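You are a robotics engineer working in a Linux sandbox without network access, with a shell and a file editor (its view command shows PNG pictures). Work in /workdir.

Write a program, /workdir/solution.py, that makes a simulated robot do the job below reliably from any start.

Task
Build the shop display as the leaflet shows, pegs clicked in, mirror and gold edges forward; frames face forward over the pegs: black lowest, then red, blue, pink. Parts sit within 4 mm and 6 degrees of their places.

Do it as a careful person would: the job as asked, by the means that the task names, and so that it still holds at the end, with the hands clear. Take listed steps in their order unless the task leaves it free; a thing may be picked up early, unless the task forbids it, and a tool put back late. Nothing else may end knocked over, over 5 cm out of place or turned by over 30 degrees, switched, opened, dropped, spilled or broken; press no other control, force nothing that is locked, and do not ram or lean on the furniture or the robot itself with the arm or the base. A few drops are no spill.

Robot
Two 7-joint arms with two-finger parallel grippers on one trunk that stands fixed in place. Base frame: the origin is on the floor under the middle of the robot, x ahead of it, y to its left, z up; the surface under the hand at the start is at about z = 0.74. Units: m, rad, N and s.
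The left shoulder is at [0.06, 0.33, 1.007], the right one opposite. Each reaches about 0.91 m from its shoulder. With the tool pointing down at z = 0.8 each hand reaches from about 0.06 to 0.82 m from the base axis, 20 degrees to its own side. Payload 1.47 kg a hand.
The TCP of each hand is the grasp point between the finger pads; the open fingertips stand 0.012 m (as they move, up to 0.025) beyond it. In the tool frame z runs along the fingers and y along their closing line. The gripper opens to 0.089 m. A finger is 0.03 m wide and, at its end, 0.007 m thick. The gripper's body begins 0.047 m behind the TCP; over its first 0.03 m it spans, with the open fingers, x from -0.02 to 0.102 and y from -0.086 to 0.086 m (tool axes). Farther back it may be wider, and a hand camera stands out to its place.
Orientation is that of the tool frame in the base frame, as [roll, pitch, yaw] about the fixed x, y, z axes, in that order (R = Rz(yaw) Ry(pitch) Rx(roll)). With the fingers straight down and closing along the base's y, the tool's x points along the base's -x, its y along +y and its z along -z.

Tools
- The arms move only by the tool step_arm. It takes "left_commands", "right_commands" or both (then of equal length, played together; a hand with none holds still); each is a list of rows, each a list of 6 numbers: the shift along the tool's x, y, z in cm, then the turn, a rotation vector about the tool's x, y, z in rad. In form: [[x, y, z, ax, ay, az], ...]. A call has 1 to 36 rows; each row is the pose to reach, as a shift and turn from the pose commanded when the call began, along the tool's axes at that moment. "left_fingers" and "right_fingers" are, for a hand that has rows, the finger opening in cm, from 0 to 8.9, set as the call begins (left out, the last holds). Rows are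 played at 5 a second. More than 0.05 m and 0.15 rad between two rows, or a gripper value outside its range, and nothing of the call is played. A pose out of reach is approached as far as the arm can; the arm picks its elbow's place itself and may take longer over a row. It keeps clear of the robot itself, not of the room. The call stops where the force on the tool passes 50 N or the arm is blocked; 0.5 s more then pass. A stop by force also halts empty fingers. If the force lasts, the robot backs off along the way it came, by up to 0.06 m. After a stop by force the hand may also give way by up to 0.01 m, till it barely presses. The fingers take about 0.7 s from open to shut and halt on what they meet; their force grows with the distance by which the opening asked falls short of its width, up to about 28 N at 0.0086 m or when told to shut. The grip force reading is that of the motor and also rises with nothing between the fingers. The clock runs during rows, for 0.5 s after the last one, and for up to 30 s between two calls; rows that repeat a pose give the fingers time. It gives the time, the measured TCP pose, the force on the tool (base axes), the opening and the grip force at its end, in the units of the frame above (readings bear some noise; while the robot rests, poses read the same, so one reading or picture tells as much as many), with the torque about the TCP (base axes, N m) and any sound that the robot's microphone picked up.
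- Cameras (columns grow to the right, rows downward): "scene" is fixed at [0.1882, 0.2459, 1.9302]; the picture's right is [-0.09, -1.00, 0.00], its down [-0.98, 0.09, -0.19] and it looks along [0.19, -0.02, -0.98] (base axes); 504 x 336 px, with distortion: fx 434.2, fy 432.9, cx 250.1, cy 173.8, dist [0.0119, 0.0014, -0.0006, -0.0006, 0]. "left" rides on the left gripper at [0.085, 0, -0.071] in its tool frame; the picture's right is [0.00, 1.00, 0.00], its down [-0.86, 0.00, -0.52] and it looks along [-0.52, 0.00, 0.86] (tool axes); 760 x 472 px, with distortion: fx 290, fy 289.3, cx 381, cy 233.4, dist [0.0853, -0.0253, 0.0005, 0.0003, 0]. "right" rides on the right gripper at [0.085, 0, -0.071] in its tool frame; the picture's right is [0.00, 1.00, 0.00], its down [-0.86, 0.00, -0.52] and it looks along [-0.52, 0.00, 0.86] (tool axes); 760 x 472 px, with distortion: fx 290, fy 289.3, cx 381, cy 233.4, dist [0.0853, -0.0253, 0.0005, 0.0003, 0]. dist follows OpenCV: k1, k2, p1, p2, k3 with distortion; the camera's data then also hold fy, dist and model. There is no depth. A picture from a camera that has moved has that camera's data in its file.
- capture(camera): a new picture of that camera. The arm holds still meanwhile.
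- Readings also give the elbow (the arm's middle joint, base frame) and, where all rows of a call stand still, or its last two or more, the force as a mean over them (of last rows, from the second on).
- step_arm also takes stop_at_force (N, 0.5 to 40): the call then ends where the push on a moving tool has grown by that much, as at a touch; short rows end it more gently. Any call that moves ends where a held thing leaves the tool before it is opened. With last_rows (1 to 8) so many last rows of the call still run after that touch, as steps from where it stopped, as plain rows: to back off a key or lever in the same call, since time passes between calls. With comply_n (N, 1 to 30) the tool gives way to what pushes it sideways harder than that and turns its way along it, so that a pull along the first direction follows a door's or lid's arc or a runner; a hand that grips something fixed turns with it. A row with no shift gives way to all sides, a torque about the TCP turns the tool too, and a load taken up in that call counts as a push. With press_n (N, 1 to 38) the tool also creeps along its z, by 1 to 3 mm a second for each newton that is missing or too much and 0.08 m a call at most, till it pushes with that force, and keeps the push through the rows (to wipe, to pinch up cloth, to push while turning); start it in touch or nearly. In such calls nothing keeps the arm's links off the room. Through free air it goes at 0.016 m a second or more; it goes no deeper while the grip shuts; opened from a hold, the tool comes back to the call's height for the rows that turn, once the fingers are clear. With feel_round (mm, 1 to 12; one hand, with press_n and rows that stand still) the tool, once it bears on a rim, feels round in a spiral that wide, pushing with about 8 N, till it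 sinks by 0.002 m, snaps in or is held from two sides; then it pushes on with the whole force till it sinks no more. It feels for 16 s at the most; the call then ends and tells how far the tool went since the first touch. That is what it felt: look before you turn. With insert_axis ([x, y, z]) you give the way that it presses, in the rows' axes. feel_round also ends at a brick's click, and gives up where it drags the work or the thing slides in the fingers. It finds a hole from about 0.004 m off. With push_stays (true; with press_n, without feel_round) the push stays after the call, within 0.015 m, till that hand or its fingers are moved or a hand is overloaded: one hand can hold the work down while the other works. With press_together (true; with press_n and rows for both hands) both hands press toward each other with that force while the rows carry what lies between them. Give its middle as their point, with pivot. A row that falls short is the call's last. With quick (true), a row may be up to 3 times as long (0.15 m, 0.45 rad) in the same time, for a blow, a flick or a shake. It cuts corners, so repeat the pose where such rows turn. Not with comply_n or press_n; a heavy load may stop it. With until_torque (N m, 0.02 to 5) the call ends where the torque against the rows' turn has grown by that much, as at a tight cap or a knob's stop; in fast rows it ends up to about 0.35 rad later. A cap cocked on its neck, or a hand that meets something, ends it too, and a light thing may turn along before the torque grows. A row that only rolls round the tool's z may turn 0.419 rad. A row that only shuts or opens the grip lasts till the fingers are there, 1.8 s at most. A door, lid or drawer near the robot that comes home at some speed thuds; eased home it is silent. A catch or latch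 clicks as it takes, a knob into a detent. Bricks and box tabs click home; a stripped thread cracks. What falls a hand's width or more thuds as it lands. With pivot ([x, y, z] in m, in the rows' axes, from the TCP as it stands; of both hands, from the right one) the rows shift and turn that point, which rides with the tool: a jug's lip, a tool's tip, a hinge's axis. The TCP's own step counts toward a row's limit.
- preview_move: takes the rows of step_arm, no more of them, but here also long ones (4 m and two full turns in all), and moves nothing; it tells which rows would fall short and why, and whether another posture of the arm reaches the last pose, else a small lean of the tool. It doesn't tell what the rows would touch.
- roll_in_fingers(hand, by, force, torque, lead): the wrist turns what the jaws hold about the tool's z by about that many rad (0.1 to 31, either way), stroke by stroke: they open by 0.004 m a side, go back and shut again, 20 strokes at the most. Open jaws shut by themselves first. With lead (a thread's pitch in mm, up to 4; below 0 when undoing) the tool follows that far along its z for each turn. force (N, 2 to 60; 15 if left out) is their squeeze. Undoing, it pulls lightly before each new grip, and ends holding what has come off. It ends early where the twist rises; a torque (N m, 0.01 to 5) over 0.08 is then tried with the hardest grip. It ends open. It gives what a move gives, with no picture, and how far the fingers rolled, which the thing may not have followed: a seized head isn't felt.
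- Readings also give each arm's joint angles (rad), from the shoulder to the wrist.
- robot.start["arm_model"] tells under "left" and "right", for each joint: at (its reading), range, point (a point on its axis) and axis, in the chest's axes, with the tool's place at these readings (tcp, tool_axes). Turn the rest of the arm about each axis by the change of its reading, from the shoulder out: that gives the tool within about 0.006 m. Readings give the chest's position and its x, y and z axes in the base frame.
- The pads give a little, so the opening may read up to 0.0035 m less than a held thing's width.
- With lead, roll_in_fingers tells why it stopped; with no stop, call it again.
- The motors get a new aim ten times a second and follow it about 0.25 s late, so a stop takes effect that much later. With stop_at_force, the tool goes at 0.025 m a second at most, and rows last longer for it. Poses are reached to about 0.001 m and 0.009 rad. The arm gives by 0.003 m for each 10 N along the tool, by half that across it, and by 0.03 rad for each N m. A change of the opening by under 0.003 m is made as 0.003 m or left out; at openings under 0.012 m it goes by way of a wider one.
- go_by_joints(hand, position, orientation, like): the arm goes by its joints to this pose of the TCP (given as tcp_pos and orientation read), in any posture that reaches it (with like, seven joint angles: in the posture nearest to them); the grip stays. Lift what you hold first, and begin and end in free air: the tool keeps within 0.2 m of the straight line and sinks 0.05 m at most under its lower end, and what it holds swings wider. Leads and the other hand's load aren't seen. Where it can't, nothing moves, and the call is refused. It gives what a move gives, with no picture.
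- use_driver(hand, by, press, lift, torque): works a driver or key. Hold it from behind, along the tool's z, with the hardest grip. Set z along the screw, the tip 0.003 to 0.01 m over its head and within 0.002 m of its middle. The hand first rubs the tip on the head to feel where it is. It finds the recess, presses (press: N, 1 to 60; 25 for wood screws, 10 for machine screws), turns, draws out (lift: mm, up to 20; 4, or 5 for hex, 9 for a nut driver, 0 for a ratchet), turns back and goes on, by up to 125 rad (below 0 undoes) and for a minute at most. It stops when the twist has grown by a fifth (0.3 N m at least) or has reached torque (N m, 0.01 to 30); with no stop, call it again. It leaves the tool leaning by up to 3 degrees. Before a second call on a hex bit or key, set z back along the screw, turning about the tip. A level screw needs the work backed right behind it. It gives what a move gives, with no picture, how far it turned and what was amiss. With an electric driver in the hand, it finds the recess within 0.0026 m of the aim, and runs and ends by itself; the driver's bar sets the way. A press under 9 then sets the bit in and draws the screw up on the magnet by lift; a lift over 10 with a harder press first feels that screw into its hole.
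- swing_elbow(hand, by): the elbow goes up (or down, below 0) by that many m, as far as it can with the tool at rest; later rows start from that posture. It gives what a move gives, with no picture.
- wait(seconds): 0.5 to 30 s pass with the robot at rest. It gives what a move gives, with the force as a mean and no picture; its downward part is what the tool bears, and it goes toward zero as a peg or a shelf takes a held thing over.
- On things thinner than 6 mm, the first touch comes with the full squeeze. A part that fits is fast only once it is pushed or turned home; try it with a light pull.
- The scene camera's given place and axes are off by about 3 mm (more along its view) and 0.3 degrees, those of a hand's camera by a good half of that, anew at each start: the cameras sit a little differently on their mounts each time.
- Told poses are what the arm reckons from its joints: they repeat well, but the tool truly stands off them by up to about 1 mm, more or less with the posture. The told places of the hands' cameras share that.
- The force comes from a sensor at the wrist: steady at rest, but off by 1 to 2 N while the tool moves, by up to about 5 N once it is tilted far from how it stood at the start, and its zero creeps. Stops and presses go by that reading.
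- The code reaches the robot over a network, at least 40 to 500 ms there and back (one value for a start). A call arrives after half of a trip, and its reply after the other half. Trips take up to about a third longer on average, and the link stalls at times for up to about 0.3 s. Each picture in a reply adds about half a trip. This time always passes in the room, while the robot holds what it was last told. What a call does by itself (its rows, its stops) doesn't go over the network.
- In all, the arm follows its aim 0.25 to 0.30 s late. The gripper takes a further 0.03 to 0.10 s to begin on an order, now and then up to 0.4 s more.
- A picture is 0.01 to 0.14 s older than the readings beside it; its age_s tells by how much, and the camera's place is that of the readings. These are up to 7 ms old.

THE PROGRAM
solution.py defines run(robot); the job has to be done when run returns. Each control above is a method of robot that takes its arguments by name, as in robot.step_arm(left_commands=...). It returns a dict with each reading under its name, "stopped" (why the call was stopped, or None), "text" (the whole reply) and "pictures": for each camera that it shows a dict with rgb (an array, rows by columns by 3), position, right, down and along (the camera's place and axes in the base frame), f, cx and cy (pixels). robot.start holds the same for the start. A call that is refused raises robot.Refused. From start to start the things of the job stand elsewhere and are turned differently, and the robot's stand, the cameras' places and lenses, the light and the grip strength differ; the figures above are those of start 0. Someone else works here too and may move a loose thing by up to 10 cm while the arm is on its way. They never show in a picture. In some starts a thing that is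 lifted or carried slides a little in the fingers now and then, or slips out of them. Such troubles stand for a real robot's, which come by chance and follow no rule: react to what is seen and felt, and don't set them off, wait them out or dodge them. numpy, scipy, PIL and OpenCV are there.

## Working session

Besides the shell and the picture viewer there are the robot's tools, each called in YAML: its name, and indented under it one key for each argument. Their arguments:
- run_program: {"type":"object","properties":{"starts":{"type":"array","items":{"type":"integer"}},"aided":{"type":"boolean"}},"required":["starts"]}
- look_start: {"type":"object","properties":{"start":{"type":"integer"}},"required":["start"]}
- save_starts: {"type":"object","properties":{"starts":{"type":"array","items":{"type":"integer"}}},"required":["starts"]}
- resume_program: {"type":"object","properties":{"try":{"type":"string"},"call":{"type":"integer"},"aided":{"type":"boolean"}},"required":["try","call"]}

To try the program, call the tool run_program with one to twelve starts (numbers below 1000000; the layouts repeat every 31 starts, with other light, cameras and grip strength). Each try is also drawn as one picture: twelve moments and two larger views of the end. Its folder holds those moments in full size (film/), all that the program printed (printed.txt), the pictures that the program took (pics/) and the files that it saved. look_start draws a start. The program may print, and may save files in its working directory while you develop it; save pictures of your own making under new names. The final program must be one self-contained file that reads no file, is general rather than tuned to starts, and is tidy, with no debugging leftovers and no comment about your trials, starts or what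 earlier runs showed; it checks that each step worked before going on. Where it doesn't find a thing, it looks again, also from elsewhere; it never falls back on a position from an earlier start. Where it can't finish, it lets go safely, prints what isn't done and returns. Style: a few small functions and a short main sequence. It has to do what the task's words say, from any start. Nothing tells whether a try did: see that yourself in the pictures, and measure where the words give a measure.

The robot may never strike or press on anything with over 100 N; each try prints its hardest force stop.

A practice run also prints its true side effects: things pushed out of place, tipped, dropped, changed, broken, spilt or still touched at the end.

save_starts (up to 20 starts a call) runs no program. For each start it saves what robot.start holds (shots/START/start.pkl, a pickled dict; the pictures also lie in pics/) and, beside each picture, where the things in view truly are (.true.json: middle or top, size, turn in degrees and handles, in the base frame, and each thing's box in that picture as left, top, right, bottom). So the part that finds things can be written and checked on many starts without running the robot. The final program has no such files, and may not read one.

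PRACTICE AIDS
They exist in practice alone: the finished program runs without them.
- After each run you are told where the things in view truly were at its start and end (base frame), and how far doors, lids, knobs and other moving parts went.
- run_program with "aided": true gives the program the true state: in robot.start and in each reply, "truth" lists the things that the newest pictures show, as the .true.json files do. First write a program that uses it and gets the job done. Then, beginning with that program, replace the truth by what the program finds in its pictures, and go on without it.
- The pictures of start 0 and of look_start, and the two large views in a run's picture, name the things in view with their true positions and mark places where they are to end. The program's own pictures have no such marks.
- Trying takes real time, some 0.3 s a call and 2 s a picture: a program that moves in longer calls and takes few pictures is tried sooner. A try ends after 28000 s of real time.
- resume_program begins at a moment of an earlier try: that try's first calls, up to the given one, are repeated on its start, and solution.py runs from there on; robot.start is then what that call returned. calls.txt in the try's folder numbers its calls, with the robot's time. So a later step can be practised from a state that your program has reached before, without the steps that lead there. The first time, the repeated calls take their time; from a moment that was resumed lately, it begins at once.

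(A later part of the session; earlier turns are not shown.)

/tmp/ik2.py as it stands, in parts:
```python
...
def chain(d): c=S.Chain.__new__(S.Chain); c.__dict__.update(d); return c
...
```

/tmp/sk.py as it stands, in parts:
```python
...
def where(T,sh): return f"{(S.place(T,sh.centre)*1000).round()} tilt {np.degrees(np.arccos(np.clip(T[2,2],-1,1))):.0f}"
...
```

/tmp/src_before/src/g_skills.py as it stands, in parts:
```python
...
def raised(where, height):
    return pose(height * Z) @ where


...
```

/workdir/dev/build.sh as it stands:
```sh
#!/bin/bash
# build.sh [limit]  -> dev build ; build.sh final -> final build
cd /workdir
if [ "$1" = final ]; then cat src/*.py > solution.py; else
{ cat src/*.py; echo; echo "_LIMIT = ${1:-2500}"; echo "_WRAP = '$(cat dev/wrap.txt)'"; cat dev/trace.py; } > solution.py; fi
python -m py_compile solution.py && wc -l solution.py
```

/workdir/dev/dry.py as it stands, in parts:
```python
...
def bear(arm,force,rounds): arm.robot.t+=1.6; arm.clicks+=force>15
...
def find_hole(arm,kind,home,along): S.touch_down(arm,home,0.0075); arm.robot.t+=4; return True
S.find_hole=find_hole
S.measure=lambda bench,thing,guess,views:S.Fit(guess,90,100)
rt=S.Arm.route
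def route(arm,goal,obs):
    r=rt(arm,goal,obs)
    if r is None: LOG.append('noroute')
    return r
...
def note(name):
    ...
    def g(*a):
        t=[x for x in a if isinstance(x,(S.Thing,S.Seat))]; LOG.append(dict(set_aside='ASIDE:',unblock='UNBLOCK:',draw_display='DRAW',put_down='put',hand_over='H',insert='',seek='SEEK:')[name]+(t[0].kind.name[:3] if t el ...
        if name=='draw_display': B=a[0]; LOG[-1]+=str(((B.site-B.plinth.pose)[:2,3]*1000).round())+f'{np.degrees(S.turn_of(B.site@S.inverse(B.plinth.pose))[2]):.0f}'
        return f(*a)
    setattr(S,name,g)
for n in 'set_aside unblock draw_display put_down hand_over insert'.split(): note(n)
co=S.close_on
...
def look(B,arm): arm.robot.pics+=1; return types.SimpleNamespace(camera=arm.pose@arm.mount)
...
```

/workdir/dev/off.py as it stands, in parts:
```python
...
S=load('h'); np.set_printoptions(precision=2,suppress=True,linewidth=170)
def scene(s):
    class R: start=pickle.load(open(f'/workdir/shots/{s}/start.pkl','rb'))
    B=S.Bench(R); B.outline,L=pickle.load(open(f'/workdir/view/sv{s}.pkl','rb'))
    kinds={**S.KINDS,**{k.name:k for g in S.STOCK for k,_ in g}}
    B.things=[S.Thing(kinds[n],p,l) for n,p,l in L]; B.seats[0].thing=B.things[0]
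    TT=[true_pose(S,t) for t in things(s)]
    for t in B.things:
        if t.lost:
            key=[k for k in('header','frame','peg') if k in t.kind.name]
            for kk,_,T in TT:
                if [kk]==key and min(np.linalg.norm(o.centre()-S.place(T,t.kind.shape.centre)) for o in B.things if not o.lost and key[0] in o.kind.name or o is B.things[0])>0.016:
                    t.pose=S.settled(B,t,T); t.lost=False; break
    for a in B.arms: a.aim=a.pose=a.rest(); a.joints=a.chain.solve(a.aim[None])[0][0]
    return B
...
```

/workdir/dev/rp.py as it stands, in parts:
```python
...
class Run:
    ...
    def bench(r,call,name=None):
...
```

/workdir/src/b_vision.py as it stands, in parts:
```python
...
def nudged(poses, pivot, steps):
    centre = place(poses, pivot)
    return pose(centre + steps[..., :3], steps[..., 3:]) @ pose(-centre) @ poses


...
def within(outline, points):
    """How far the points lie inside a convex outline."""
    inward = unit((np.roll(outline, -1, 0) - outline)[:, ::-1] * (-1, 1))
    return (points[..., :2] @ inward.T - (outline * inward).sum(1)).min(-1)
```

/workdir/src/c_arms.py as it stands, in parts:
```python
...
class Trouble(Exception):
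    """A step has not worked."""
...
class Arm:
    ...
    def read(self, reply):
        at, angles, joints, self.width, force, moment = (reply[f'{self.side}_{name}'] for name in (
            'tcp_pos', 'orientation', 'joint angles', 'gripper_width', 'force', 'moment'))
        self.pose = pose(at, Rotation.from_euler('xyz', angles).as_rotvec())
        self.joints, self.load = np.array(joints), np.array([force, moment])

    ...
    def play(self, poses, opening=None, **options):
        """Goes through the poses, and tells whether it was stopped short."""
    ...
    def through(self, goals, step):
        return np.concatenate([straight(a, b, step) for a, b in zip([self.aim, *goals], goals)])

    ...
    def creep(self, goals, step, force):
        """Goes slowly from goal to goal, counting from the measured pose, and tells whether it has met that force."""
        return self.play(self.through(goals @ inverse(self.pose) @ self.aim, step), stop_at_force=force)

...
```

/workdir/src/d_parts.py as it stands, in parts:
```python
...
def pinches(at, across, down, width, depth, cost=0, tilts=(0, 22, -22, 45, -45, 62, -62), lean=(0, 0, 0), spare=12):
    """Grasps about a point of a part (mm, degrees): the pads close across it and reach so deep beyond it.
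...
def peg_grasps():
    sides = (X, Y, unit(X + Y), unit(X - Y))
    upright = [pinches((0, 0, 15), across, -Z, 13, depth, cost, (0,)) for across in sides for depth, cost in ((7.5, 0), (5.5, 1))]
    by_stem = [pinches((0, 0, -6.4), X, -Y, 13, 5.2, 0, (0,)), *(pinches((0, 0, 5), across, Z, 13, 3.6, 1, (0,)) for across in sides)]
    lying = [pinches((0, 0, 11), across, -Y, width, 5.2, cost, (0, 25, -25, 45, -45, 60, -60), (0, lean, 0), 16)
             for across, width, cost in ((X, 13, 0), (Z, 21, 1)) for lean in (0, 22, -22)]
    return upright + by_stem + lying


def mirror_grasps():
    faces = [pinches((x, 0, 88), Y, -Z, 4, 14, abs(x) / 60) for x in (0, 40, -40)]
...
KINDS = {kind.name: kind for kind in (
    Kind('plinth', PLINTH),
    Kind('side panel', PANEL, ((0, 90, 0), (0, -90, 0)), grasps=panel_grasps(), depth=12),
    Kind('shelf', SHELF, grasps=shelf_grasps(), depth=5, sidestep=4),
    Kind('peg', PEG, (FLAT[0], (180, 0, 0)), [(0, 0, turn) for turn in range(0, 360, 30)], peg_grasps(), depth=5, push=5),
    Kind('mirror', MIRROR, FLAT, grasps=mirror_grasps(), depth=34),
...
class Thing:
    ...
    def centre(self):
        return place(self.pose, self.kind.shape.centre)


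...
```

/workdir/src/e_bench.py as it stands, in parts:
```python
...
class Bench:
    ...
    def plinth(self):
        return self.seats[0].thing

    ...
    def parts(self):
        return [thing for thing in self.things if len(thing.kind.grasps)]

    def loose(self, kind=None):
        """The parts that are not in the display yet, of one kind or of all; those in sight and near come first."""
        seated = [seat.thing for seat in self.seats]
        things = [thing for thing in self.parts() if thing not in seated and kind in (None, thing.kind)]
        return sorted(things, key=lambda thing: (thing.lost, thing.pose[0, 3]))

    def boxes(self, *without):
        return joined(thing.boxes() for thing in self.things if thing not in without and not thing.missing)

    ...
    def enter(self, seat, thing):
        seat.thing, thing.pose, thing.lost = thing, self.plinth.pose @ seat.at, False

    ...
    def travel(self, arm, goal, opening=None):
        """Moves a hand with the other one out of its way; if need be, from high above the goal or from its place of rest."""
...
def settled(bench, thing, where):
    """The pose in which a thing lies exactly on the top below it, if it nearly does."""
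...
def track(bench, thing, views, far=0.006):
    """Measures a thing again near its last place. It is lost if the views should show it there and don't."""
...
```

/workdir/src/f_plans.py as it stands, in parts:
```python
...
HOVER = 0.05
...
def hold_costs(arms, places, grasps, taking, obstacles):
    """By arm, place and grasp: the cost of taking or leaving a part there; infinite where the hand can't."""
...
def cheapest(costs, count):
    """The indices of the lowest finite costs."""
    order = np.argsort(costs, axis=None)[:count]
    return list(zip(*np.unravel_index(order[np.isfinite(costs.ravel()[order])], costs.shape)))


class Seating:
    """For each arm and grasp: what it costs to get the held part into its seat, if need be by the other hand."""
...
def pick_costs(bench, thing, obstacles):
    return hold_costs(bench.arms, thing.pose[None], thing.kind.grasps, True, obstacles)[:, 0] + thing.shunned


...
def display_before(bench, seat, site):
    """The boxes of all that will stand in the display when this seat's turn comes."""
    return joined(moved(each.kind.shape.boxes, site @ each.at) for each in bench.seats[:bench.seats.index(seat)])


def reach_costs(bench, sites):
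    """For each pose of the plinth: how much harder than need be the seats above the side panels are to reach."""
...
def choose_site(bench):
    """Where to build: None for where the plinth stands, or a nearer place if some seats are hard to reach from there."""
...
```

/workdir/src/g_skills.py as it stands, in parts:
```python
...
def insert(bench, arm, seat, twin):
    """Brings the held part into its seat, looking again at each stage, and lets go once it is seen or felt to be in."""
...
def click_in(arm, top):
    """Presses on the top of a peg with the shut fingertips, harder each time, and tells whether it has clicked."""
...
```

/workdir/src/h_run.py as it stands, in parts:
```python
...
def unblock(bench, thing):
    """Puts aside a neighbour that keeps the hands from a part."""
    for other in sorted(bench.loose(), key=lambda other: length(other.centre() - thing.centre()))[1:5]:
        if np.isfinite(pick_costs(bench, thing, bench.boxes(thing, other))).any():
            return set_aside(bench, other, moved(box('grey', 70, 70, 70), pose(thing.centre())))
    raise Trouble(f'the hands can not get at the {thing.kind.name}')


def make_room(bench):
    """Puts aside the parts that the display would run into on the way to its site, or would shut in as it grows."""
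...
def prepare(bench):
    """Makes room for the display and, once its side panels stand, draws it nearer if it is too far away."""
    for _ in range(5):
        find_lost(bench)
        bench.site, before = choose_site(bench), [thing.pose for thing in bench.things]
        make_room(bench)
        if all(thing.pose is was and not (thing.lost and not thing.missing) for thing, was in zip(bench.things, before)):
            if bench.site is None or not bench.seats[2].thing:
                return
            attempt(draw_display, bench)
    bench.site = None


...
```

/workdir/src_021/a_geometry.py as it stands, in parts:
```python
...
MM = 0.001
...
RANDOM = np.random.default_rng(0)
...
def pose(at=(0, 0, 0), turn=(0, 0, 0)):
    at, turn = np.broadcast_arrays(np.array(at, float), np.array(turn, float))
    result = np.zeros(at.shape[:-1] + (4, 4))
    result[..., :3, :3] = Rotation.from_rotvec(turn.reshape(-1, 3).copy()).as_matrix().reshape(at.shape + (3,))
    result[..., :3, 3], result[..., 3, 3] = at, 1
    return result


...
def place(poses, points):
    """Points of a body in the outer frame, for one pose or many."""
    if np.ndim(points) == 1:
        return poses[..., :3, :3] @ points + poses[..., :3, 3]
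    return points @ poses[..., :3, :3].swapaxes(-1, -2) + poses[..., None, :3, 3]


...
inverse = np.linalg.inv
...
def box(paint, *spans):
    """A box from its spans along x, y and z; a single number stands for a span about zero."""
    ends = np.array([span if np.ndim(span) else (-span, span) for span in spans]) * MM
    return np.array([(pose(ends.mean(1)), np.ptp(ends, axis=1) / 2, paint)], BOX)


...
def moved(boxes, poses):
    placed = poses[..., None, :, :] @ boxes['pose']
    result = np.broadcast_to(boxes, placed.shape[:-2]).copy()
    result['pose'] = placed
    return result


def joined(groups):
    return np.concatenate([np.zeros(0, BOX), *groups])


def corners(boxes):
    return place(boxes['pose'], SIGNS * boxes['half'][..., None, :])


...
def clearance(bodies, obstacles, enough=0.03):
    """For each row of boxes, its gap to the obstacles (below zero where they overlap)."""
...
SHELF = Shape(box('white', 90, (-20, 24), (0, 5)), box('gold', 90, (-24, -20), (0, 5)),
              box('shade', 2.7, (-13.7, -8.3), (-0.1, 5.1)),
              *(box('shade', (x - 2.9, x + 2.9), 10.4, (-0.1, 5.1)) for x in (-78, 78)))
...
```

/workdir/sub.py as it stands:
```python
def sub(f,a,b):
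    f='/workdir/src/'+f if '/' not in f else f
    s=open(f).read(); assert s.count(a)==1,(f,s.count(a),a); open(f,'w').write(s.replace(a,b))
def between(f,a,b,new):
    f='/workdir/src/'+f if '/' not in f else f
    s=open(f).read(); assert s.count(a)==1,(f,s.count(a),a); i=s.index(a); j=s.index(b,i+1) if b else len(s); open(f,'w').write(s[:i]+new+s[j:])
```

View /workdir/view/a.png

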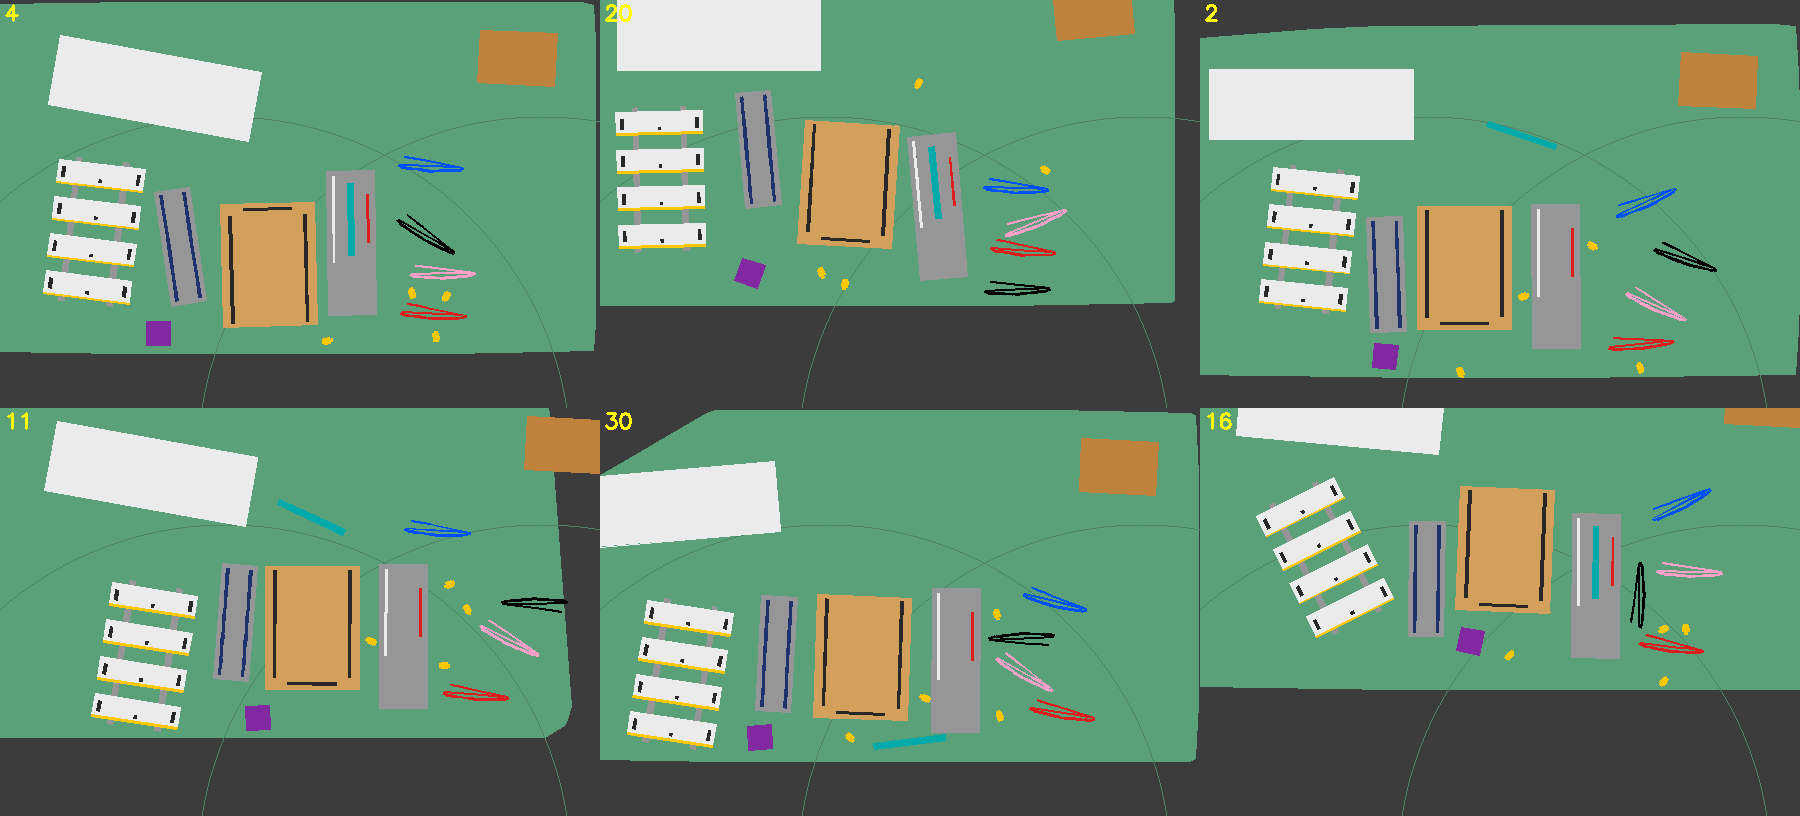

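```bash
cd /workdir; export OMP_NUM_THREADS=1; cat > /tmp/p.py <<'E'
import sys; sys.path.insert(0,'/workdir/dev'); sys.argv=['x']
from off import *
for s in (2,11,30):
    B=scene(s); t=[t for t in B.loose() if np.isinf(S.pick_costs(B,t,B.boxes(t)).min())][0]; c=t.centre(); rack=[o for o in B.things if o.kind.name=='mirror rack'][0]
    pt=S.moved(S.box('grey',0,0,0),S.pose(c))[None]
    print(s,'gap to plinth, rack, mirror',[round(S.clearance(pt,o.boxes(),0.2)[0]*1000,1) for o in (B.plinth,rack,B.loose(S.KINDS['mirror'])[0])], 'axis',t.pose[:3,2], 'rack yaw',rack.pose[:2,0],'plinth',B.plinth.pose[:2,1])
    for depth in (5.2,3):
      for off in (-8,-4,0,4,8):
        G=np.concatenate([S.pinches((0,0,11+off),S.X,-S.Y,13,depth,0,(0,12,-12,25,-25,45,-45),(0,lean,0),sp) for lean in (0,11,-11,22,-22) for sp in (16,)])
        cs=S.hold_costs(B.arms,t.pose[None],G,True,B.boxes(t))[:,0]
        print('  ',depth,off,np.isfinite(cs).sum(),[(h,g//14,g%14//2,round(cs[h,g],1)) for h,g in S.cheapest(cs,3)])
B=scene(4); 
for k in (1,2): B.enter(B.seats[k],B.loose(S.KINDS['side panel'])[0])
th=B.loose(S.KINDS['shelf'])
for seat in B.seats[3:7]:
    st=S.Seating(B,seat,B.plinth.pose,B.boxes(*th)); print(st.direct.min(1),[S.pick_costs(B,t,B.boxes(t)).min() for t in th])
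print(B.plinth.pose, [(t.kind.name,t.lost) for t in B.things if t.lost])
E
python /tmp/p.py; cat /tmp/s0.txt /tmp/s1.txt | sort -n | grep -v "Warn\|reply" | grep "^ *\(29\|0\|3\|5\|8\|9\|13\|17\|18\|21\) "
```

```text
2 gap to plinth, rack, mirror [np.float64(25.0), np.float64(17.2), np.float64(28.2)] axis [-0.25  0.97  0.  ] rack yaw [1. 0.] plinth [1. 0.]
   5.2 -8 0 []
   5.2 -4 0 []
   5.2 0 3 [(np.int64(1), np.int64(2), np.int64(0), np.float64(2.5)), (np.int64(0), np.int64(2), np.int64(0), np.float64(2.5)), (np.int64(0), np.int64(2), np.int64(6), np.float64(4.5))]
   5.2 4 8 [(np.int64(1), np.int64(2), np.int64(0), np.float64(1.2)), (np.int64(0), np.int64(2), np.int64(0), np.float64(1.2)), (np.int64(1), np.int64(2), np.int64(2), np.float64(1.8))]
   5.2 8 6 [(np.int64(1), np.int64(2), np.int64(4), np.float64(2.7)), (np.int64(1), np.int64(2), np.int64(4), np.float64(2.7)), (np.int64(0), np.int64(2), np.int64(4), np.float64(2.7))]
   3 -8 0 []
   3 -4 0 []
   3 0 4 [(np.int64(1), np.int64(2), np.int64(0), np.float64(2.5)), (np.int64(0), np.int64(2), np.int64(0), np.float64(2.5)), (np.int64(0), np.int64(2), np.int64(6), np.float64(3.3))]
   3 4 6 [(np.int64(1), np.int64(2), np.int64(0), np.float64(1.2)), (np.int64(0), np.int64(2), np.int64(0), np.float64(1.2)), (np.int64(0), np.int64(2), np.int64(6), np.float64(3.4))]
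   3 8 4 [(np.int64(1), np.int64(2), np.int64(2), np.float64(2.4)), (np.int64(0), np.int64(2), np.int64(2), np.float64(2.5)), (np.int64(1), np.int64(2), np.int64(0), np.float64(3.4))]
11 gap to plinth, rack, mirror [np.float64(24.5), np.float64(18.2), np.float64(29.2)] axis [-0.44 -0.9  -0.  ] rack yaw [ 1. -0.] plinth [ 1. -0.]
   5.2 -8 6 [(np.int64(0), np.int64(3), np.int64(1), np.float64(4.1)), (np.int64(1), np.int64(3), np.int64(1), np.float64(4.1)), (np.int64(0), np.int64(3), np.int64(3), np.float64(4.2))]
   5.2 -4 3 [(np.int64(0), np.int64(3), np.int64(1), np.float64(3.0)), (np.int64(1), np.int64(3), np.int64(1), np.float64(3.0)), (np.int64(0), np.int64(3), np.int64(5), np.float64(4.6))]
   5.2 0 0 []
   5.2 4 0 []
   5.2 8 0 []
   3 -8 2 [(np.int64(0), np.int64(3), np.int64(1), np.float64(3.9)), (np.int64(1), np.int64(3), np.int64(1), np.float64(3.9))]
   3 -4 1 [(np.int64(0), np.int64(3), np.int64(5), np.float64(3.5))]
   3 0 1 [(np.int64(0), np.int64(3), np.int64(5), np.float64(3.8))]
   3 4 0 []
   3 8 0 []
30 gap to plinth, rack, mirror [np.float64(34.5), np.float64(14.2), np.float64(38.1)] axis [-0.4  -0.92  0.  ] rack yaw [ 1. -0.] plinth [ 1.   -0.03]
   5.2 -8 10 [(np.int64(1), np.int64(3), np.int64(0), np.float64(2.1)), (np.int64(0), np.int64(3), np.int64(0), np.float64(2.1)), (np.int64(1), np.int64(3), np.int64(1), np.float64(2.7))]
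   5.2 -4 3 [(np.int64(1), np.int64(3), np.int64(0), np.float64(3.2)), (np.int64(0), np.int64(3), np.int64(0), np.float64(3.3)), (np.int64(0), np.int64(3), np.int64(5), np.float64(5.1))]
   5.2 0 0 []
   5.2 4 0 []
   5.2 8 0 []
   3 -8 6 [(np.int64(1), np.int64(3), np.int64(0), np.float64(1.9)), (np.int64(0), np.int64(3), np.int64(0), np.float64(1.9)), (np.int64(0), np.int64(3), np.int64(5), np.float64(2.9))]
   3 -4 3 [(np.int64(1), np.int64(3), np.int64(0), np.float64(3.2)), (np.int64(0), np.int64(3), np.int64(0), np.float64(3.3)), (np.int64(0), np.int64(3), np.int64(5), np.float64(3.9))]
   3 0 0 []
   3 4 0 []
   3 8 0 []
[inf inf] [np.float64(0.0), np.float64(0.0), np.float64(0.0), np.float64(0.0)]
[inf inf] [np.float64(0.0), np.float64(0.0), np.float64(0.0), np.float64(0.0)]
[inf inf] [np.float64(0.0), np.float64(0.0), np.float64(0.0), np.float64(0.0)]
[0.   0.15] [np.float64(0.0), np.float64(0.0), np.float64(0.0), np.float64(0.0)]
[[ 1.   -0.01 -0.    0.56]
 [ 0.01  1.   -0.    0.11]
 [ 0.    0.    1.    0.74]
 [ 0.    0.    0.    1.  ]] []
 0 sid *2 she *4 H peg noroute go H peg *2 go put H peg mir hea nam bla red blu noroute pin go [not done: peg, *3 peg] robot 781s pics 128 cpu 63s
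 8 sid *2 DRAW[-35.   9.]-0 she *4 H peg put *2 H peg go *2 put go H peg *2 mir put hea nam bla red blu pin go [not done: peg, *3 peg] robot 904s pics 141 cpu 121s
29 sid *2 she *4 H peg go H peg put H peg go *2 put H peg mir hea nam bla red blu put pin go [not done: peg, *3 peg] robot 843s pics 132 cpu 43s
```

```bash
cd /workdir; export OMP_NUM_THREADS=1; sed -i "s/B.seats\[0\].thing=B.things\[0\]/B.seats[0].thing=next(t for t in B.things if t.kind.name=='plinth')/" dev/off.py; python - <<'E'
from sub import *
sub('dev/dry.py',"S.find_hole=find_hole\n","S.find_hole=find_hole\nci=S.click_in\ndef click_in(arm,top): ci(arm,top); return True\nS.click_in=click_in\nimport warnings; warnings.simplefilter('ignore')\n")
E
for f in runs/02[01]_start*/log.txt; do grep -A22 "take_hold peg.*lean" $f | grep "take_hold\|fingers=0.0\|TROUBLE\|track_held" | cut -c1-170 | sed "s|^|${f:5:11} |"; done | head -40
```

```text
020_start0/    922 #416  take_hold peg@(317 110 747) right grasp at(0 0 11) z(-0.16 -0.91 0.39) x(-0.34 0.42 0.84) w13 lean
020_start0/    936 #420   TROUBLE there is no room round the peg
020_start0/    936 #420   TROUBLE the hands can not get at the peg
021_start13    770 #374  take_hold peg@(716 5 746) right grasp at(0 0 11) z(-0.66 -0.71 -0.26) x(-0.66 0.71 -0.26) w21 lean
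021_start13    784 #378   TROUBLE the peg is not where it was
021_start13    784 #378  take_hold peg@(716 7 746) right grasp at(0 0 11) z(0.00 -0.50 -0.87) x(0.00 0.87 -0.50) w13
```

```bash
cd /workdir; export OMP_NUM_THREADS=1; pkill -f dev/dry.py; python - <<'E'
from sub import *
sub('src/d_parts.py',"""    lying = [pinches((0, 0, 11), across, -Y, width, 5.2, cost, (0, 25, -25, 45, -45, 60, -60), (0, lean, 0), 16)
             for across, width, cost in ((X, 13, 0), (Z, 21, 1)) for lean in (0, 22, -22)]
    return upright + by_stem + lying
""","""    lying = [pinches((0, 0, 11), across, -Y, width, 5.2, cost, (0, 25, -25, 45, -45, 60, -60), (0, lean, 0), 16)
             for across, width, cost in ((X, 13, 0), (Z, 21, 1)) for lean in (0, 22, -22)]
    in_a_gap = [pinches(11 * Z + aside * np.cross(across, Y), across, -Y, width, 5.2, 2, (0,), (0, lean, 0), 16)
                for across, width in ((X, 13), (Z, 21)) for lean in (0, 11, -11, 22, -22) for aside in (4, -4, 8, -8)]
    return upright + by_stem + lying + in_a_gap
""")
f='src/g_skills.py'
s=open(f).read()
s+='''

def draw_shelf(bench, thing):
    """Presses the shut fingertips on a shelf that is out of reach, and draws it to where it can be picked."""
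    presses, around, shifts = pinches((0, 5, 7), X, -Z, 0, 0, spare=0), bench.boxes(thing), np.linspace(-0.12, 0.12, 13)
    places = thing.pose @ pose(np.outer(shifts, Y))
    ways = moved(thing.kind.hull, raised(thing.pose, 2 * MM) @ pose(np.linspace(0, shifts, 5).T[..., None] * Y))[..., 0]
    picks = hold_costs(bench.arms, places, thing.kind.grasps, True, around).min((0, 2)) + 10 * np.abs(shifts)
    costs = sum(hold_costs(bench.arms, each, presses, True, around) for each in (thing.pose[None], places))
    for hand, end, press in cheapest(costs + np.where(clearance(ways, around) > MM, picks, math.inf)[:, None], 1):
        arm, tool, motion = bench.arms[hand], thing.pose @ presses[press]['tool'], places[end] @ inverse(thing.pose)
        bench.travel(arm, raised(tool, HOVER), 0)
        if not arm.creep([raised(tool, 0.006)], 0.005, 3):
            arm.creep([raised(tool, -0.005)], 0.002, 3)
            arm.bear(5, 2)
            arm.creep([motion @ arm.pose], 0.004, 10)
            thing.pose = pose((arm.pose - tool)[:3, 3] * (1, 1, 0)) @ thing.pose
        arm.play(arm.through([raised(arm.aim, HOVER)], 0.012))
        return track(bench, thing, [bench.look(arm)], 0.04)
    raise Trouble('the hands can not get at the shelf')
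'''
open(f,'w').write(s)
sub('src/h_run.py',"""    \"\"\"Puts aside a neighbour that keeps the hands from a part.\"\"\"
""","""    \"\"\"Puts aside a neighbour that keeps the hands from a part, or draws a far shelf nearer.\"\"\"
""")
sub('src/h_run.py',"""    raise Trouble(f'the hands can not get at the {thing.kind.name}')
""","""    if thing.kind.shape is not SHELF:
        raise Trouble(f'the hands can not get at the {thing.kind.name}')
    draw_shelf(bench, thing)
""")
sub('dev/dry.py',"seek='SEEK:')","seek='SEEK:',draw_shelf='DRAG:')")
sub('dev/dry.py',"hand_over insert'.split()","hand_over insert draw_shelf'.split()")
E
echo -n " draw_shelf" >> dev/wrap.txt; tr -d '\n' < dev/wrap.txt > /tmp/w && mv /tmp/w dev/wrap.txt; timeout 560 dev/both.sh dev/dry.py 2 11 30 15 16 20 4 | sort -n
```

```text
 2 ASIDE:peg put sid *2 she *4 H peg *4 mir hea nam bla red blu pin OK robot 755s pics 121 cpu 37s
 4 sid *2 she *4 H peg put *3 H peg go *3 mir hea nam bla red blu go put go noroute *3 [the left hand found no way] noroute *2 pin go OK robot 864s pics 131 cpu 48s
11 UNBLOCK:peg ASIDE:mir [noput mirror aside] sid *2 UNBLOCK:peg ASIDE:mir [noput mirror aside] she *4 H peg *2 go H peg UNBLOCK:peg ASIDE:mir [noput mirror aside] *12 [no peg could be put in its place] [not done: peg, mirror, header, name plate, black frame, red frame, blue frame, pink frame] robot 378s pics 56 cpu 22s
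15 UNBLOCK:she DRAG:she [noget shelf] sid *2 UNBLOCK:she DRAG:she [noget shelf] DRAW[-71.  11.]-2 UNBLOCK:she DRAG:she [noget shelf] she *3 UNBLOCK:she DRAG:she *2 H peg *2 peg go H peg mir hea nam bla red go blu pin go OK robot 759s pics 117 cpu 56s
16 UNBLOCK:she DRAG:she [noget shelf] sid *2 UNBLOCK:she DRAG:she [noget shelf] she *3 UNBLOCK:she DRAG:she UNBLOCK:she ASIDE:peg put *3 UNBLOCK:she ASIDE:mir [noput mirror aside] *8 [no shelf could be put in its place] [not done: shelf, peg, *4 mirror, header, name plate, black frame, red frame, blue frame, pink frame] robot 219s pics 45 cpu 19s
20 sid *2 she *4 go H peg put go H peg *2 put H peg UNBLOCK:mir ASIDE:hea [noput header aside] *12 [no mirror could be put in its place] [not done: mirror, header, name plate, black frame, red frame, blue frame, pink frame] robot 515s pics 70 cpu 230s
30 sid *2 she *4 H peg noroute go H peg go put H peg *2 mir noroute go hea nam bla red blu pin go *2 OK robot 774s pics 119 cpu 38s
```

```bash
cd /workdir; export OMP_NUM_THREADS=1; cat > /tmp/p.py <<'E'
import sys; sys.path.insert(0,'/workdir/dev'); sys.argv=['x']
from off import *
B=scene(11); t=[t for t in B.loose() if np.isinf(S.pick_costs(B,t,B.boxes(t)).min())][0]; print(t.pose)
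G=t.kind.grasps[-80:]; hands=S.moved(G['taking'],t.pose); cl=S.clearance(hands,B.boxes(t)); print(np.sort(cl)[-6:]*1000, len(t.kind.grasps))
k=cl.argmax(); print(k,[ (o.kind.name,round(S.clearance(hands[[k]],o.boxes())[0]*1000,1)) for o in B.things if o is not t and S.clearance(hands[[k]],o.boxes())[0]<0.01])
for s in (16,20):
    B=scene(s); here=S.settled(B,B.plinth,B.plinth.pose); print(s,'stay',S.reach_costs(B,here[None]),'site',S.choose_site(B))
    for seat in B.seats[1:]:
        st=S.Seating(B,seat,B.plinth.pose,S.joined([B.boxes(B.plinth,*B.parts()),S.display_before(B,seat,B.plinth.pose)])); print('  ',seat.kind.name,st.direct.min(1).round(1),st.costs.min(1).round(1),end=';')
    print()
    t=B.loose(S.KINDS['mirror'])[0]; print(S.pick_costs(B,t,B.boxes(t)).min(1))
    for d in (0.02,0.04,0.06,0.08,0.1,0.12): 
        T=S.pose((-d,0,0))@here; print(d,S.reach_costs(B,T[None]).round(1),[(o.kind.name,round(S.clearance(S.moved(B.plinth.kind.hull,T)[None],o.boxes())[0]*1000)) for o in B.things if o is not B.plinth and S.clearance(S.moved(B.plinth.kind.hull,T)[None],o.boxes())[0]<0.012],S.within(B.outline,S.place(T,S.corners(B.plinth.kind.hull)[0])).min().round(3))
E
python /tmp/p.py
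```

```text
[[ 0.9  -0.   -0.44  0.54]
 [-0.44 -0.   -0.9   0.04]
 [ 0.    1.   -0.    0.75]
 [ 0.    0.    0.    1.  ]]
[-7.48 -7.48 -7.48 -7.48 -7.48 -7.48] 190
24 [('mirror rack', np.float64(-2.1)), ('mirror', np.float64(-7.5))]
16 stay [inf] site None
   side panel [0.1 0.8] [0.1 0.8];   side panel [0.1 inf] [0.1 8.1];   shelf [0.  0.6] [0.  0.6];   shelf [0.  1.6] [0.  1.6];   shelf [0.9 inf] [0.9 8.9];   shelf [inf inf] [inf inf];   peg [ 1. inf] [ 1.  10.2];   peg [ 1. inf] [ 1.  10.2];   peg [2.3 inf] [ 2.3 11.5];   peg [inf inf] [inf inf];   mirror [inf inf] [inf inf];   header [inf inf] [inf inf];   name plate [3.3 3.3] [3.3 3.3];   black frame [-0.6 -0.6] [-0.6 -0.6];   red frame [ 1.2 -0.2] [ 1.2 -0.2];   blue frame [2.3 1.8] [2.3 1.8];   pink frame [inf inf] [inf inf];
[0.15 0.15]
0.02 [inf] [] 0.139
0.04 [inf] [('dish', -4)] 0.119
0.06 [inf] [('dish', -15)] 0.099
0.08 [inf] [('dish', -15), ('peg', 1)] 0.079
0.1 [3.7] [('dish', -15), ('peg', -13)] 0.059
0.12 [1.7] [('dish', -15), ('peg', -13)] 0.039
20 stay [inf] site [[-0.07  1.   -0.    0.6 ]
 [-1.   -0.07  0.    0.28]
 [ 0.    0.    1.    0.74]
 [ 0.    0.    0.    1.  ]]
   side panel [0.4 0.6] [0.4 0.6];   side panel [0.4 inf] [0.4 8.4];   shelf [0.  0.6] [0.  0.6];   shelf [0.  1.2] [0.  1.2];   shelf [ 0. inf] [0.  8.1];   shelf [ 0. inf] [0.  8.1];   peg [ 1. inf] [ 1.  10.2];   peg [ 1. inf] [ 1.  10.2];   peg [ 1. inf] [ 1.  10.2];   peg [ 1. inf] [ 1.  10.2];   mirror [inf inf] [inf inf];   header [inf inf] [inf inf];   name plate [3.3 3.3] [3.3 3.3];   black frame [-0.6 -0.6] [-0.6 -0.6];   red frame [-0.6 -0.6] [-0.6 -0.6];   blue frame [-0.6  0. ] [-0.6  0. ];   pink frame [inf 2.9] [10.9  2.9];
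[0.   0.15]
0.02 [4.] [] 0.098
0.04 [1.5] [('peg', 8)] 0.078
0.06 [0.2] [('peg', 10), ('peg', -11)] 0.058
0.08 [0.] [('peg', -10), ('peg', -13)] 0.038
0.1 [0.] [('peg', -13), ('peg', -13)] 0.018
0.12 [0.] [('peg', -13), ('peg', -13)] -0.002
```

```bash
cd /workdir; export OMP_NUM_THREADS=1; python - <<'E'
from sub import *
sub('src/d_parts.py',"width, 5.2, 2, (0,), (0, lean, 0), 16)","width, 5.2, 2, (0, 14, -14), (0, lean, 0), 16)")
sub('src/h_run.py',"""        bench.site, before = choose_site(bench), [thing.pose for thing in bench.things]
        make_room(bench)
        if all(thing.pose is was and not (thing.lost and not thing.missing) for thing, was in zip(bench.things, before)):
""","""        bench.site, before = choose_site(bench), {thing: thing.pose for thing in [bench.plinth, *bench.loose()]}
        make_room(bench)
        if all(thing.pose is was and (thing.missing or not thing.lost) for thing, was in before.items()):
""")
E
cat > /tmp/p.py <<'E'
import sys; sys.path.insert(0,'/workdir/dev'); sys.argv=['x']
from off import *
B=scene(16); here=S.settled(B,B.plinth,B.plinth.pose); n=40000
steps=S.RANDOM.uniform((-0.15,-0.1,0,0,0,-0.6),(0.03,0.1,0,0,0,0.6),(n,6)); T=S.nudged(here,np.zeros(3),steps)
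fx=B.boxes(B.plinth,*B.parts()); cl=S.clearance(S.moved(B.plinth.kind.hull,T),fx); ok=np.flatnonzero(cl>0.002); print(len(ok),steps[ok].min(0),steps[ok].max(0))
ok=ok[np.argsort(steps[ok,0]-0.3*abs(steps[ok,5]))][:500]
for q4 in (0.5,0.3):
  for a in B.arms: a.chain.low[3]=q4
  for seat in (B.seats[6],B.seats[10],B.seats[11],B.seats[12],B.seats[17]):
    g=seat.kind.grasps; g=g[S.clearance(S.moved(g['leaving'],seat.at),S.display_before(B,seat,np.eye(4)),S.MM)>0.0005]
    c=S.hold_costs(B.arms,T[ok]@seat.at,g,False,fx).min((0,2)); k=c.argmin(); print(q4,seat.kind.name,np.isfinite(c).sum(),c[k].round(1),steps[ok[k]][[0,1,5]].round(3),round(cl[ok[k]]*1000))
print([(t.kind.name,t.pose[:2,3].round(3),np.degrees(np.arctan2(t.pose[1,0],t.pose[0,0])).round()) for t in B.things if t.kind.name in('dish','mirror rack','panel rack')])
E
python /tmp/p.py & timeout 500 python dev/dry.py 11 20; wait
```

```text
11 ASIDE:peg put sid *2 she *4 H peg *3 go H peg mir hea nam bla red blu pin go OK robot 762s pics 118 cpu 50s
20 sid *2 DRAW[-35.   6.]0 she *4 go H peg put go H peg *2 put H peg go mir hea nam bla red blu pin noroute go OK robot 811s pics 127 cpu 103s
1301 [-0.05 -0.04  0.    0.    0.   -0.28] [0.03 0.02 0.   0.   0.   0.39]
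0.5 shelf 293 0.6 [ 0.   -0.    0.37] 2
0.5 peg 0 inf [ 0.   -0.    0.37] 2
0.5 mirror 150 2.0 [-0.03 -0.01 -0.25] 3
0.5 header 18 2.7 [ 0.   -0.    0.37] 2
0.5 pink frame 199 1.2 [-0.03 -0.01 -0.25] 3
0.3 shelf 321 0.6 [ 0.   -0.    0.37] 2
0.3 peg 0 inf [ 0.   -0.    0.37] 2
0.3 mirror 179 2.0 [-0.03 -0.01 -0.25] 3
0.3 header 28 2.7 [ 0.   -0.    0.37] 2
0.3 pink frame 199 1.2 [-0.03 -0.01 -0.25] 3
[('mirror rack', array([0.7 , 0.01]), np.float64(-0.0)), ('panel rack', array([0.67, 0.33]), np.float64(-91.0)), ('dish', array([0.54, 0.24]), np.float64(169.0))]
```

```bash
cd /workdir; export OMP_NUM_THREADS=1; cat dev/wrap.txt | tail -c 60; echo; dev/build.sh 1450; rm -rf src_024; cp -r src src_024; python -m pyflakes solution.py 2>/dev/null | head
```

```text
set_aside unblock make_room prepare bring inspect draw_shelf
2109 solution.py
```

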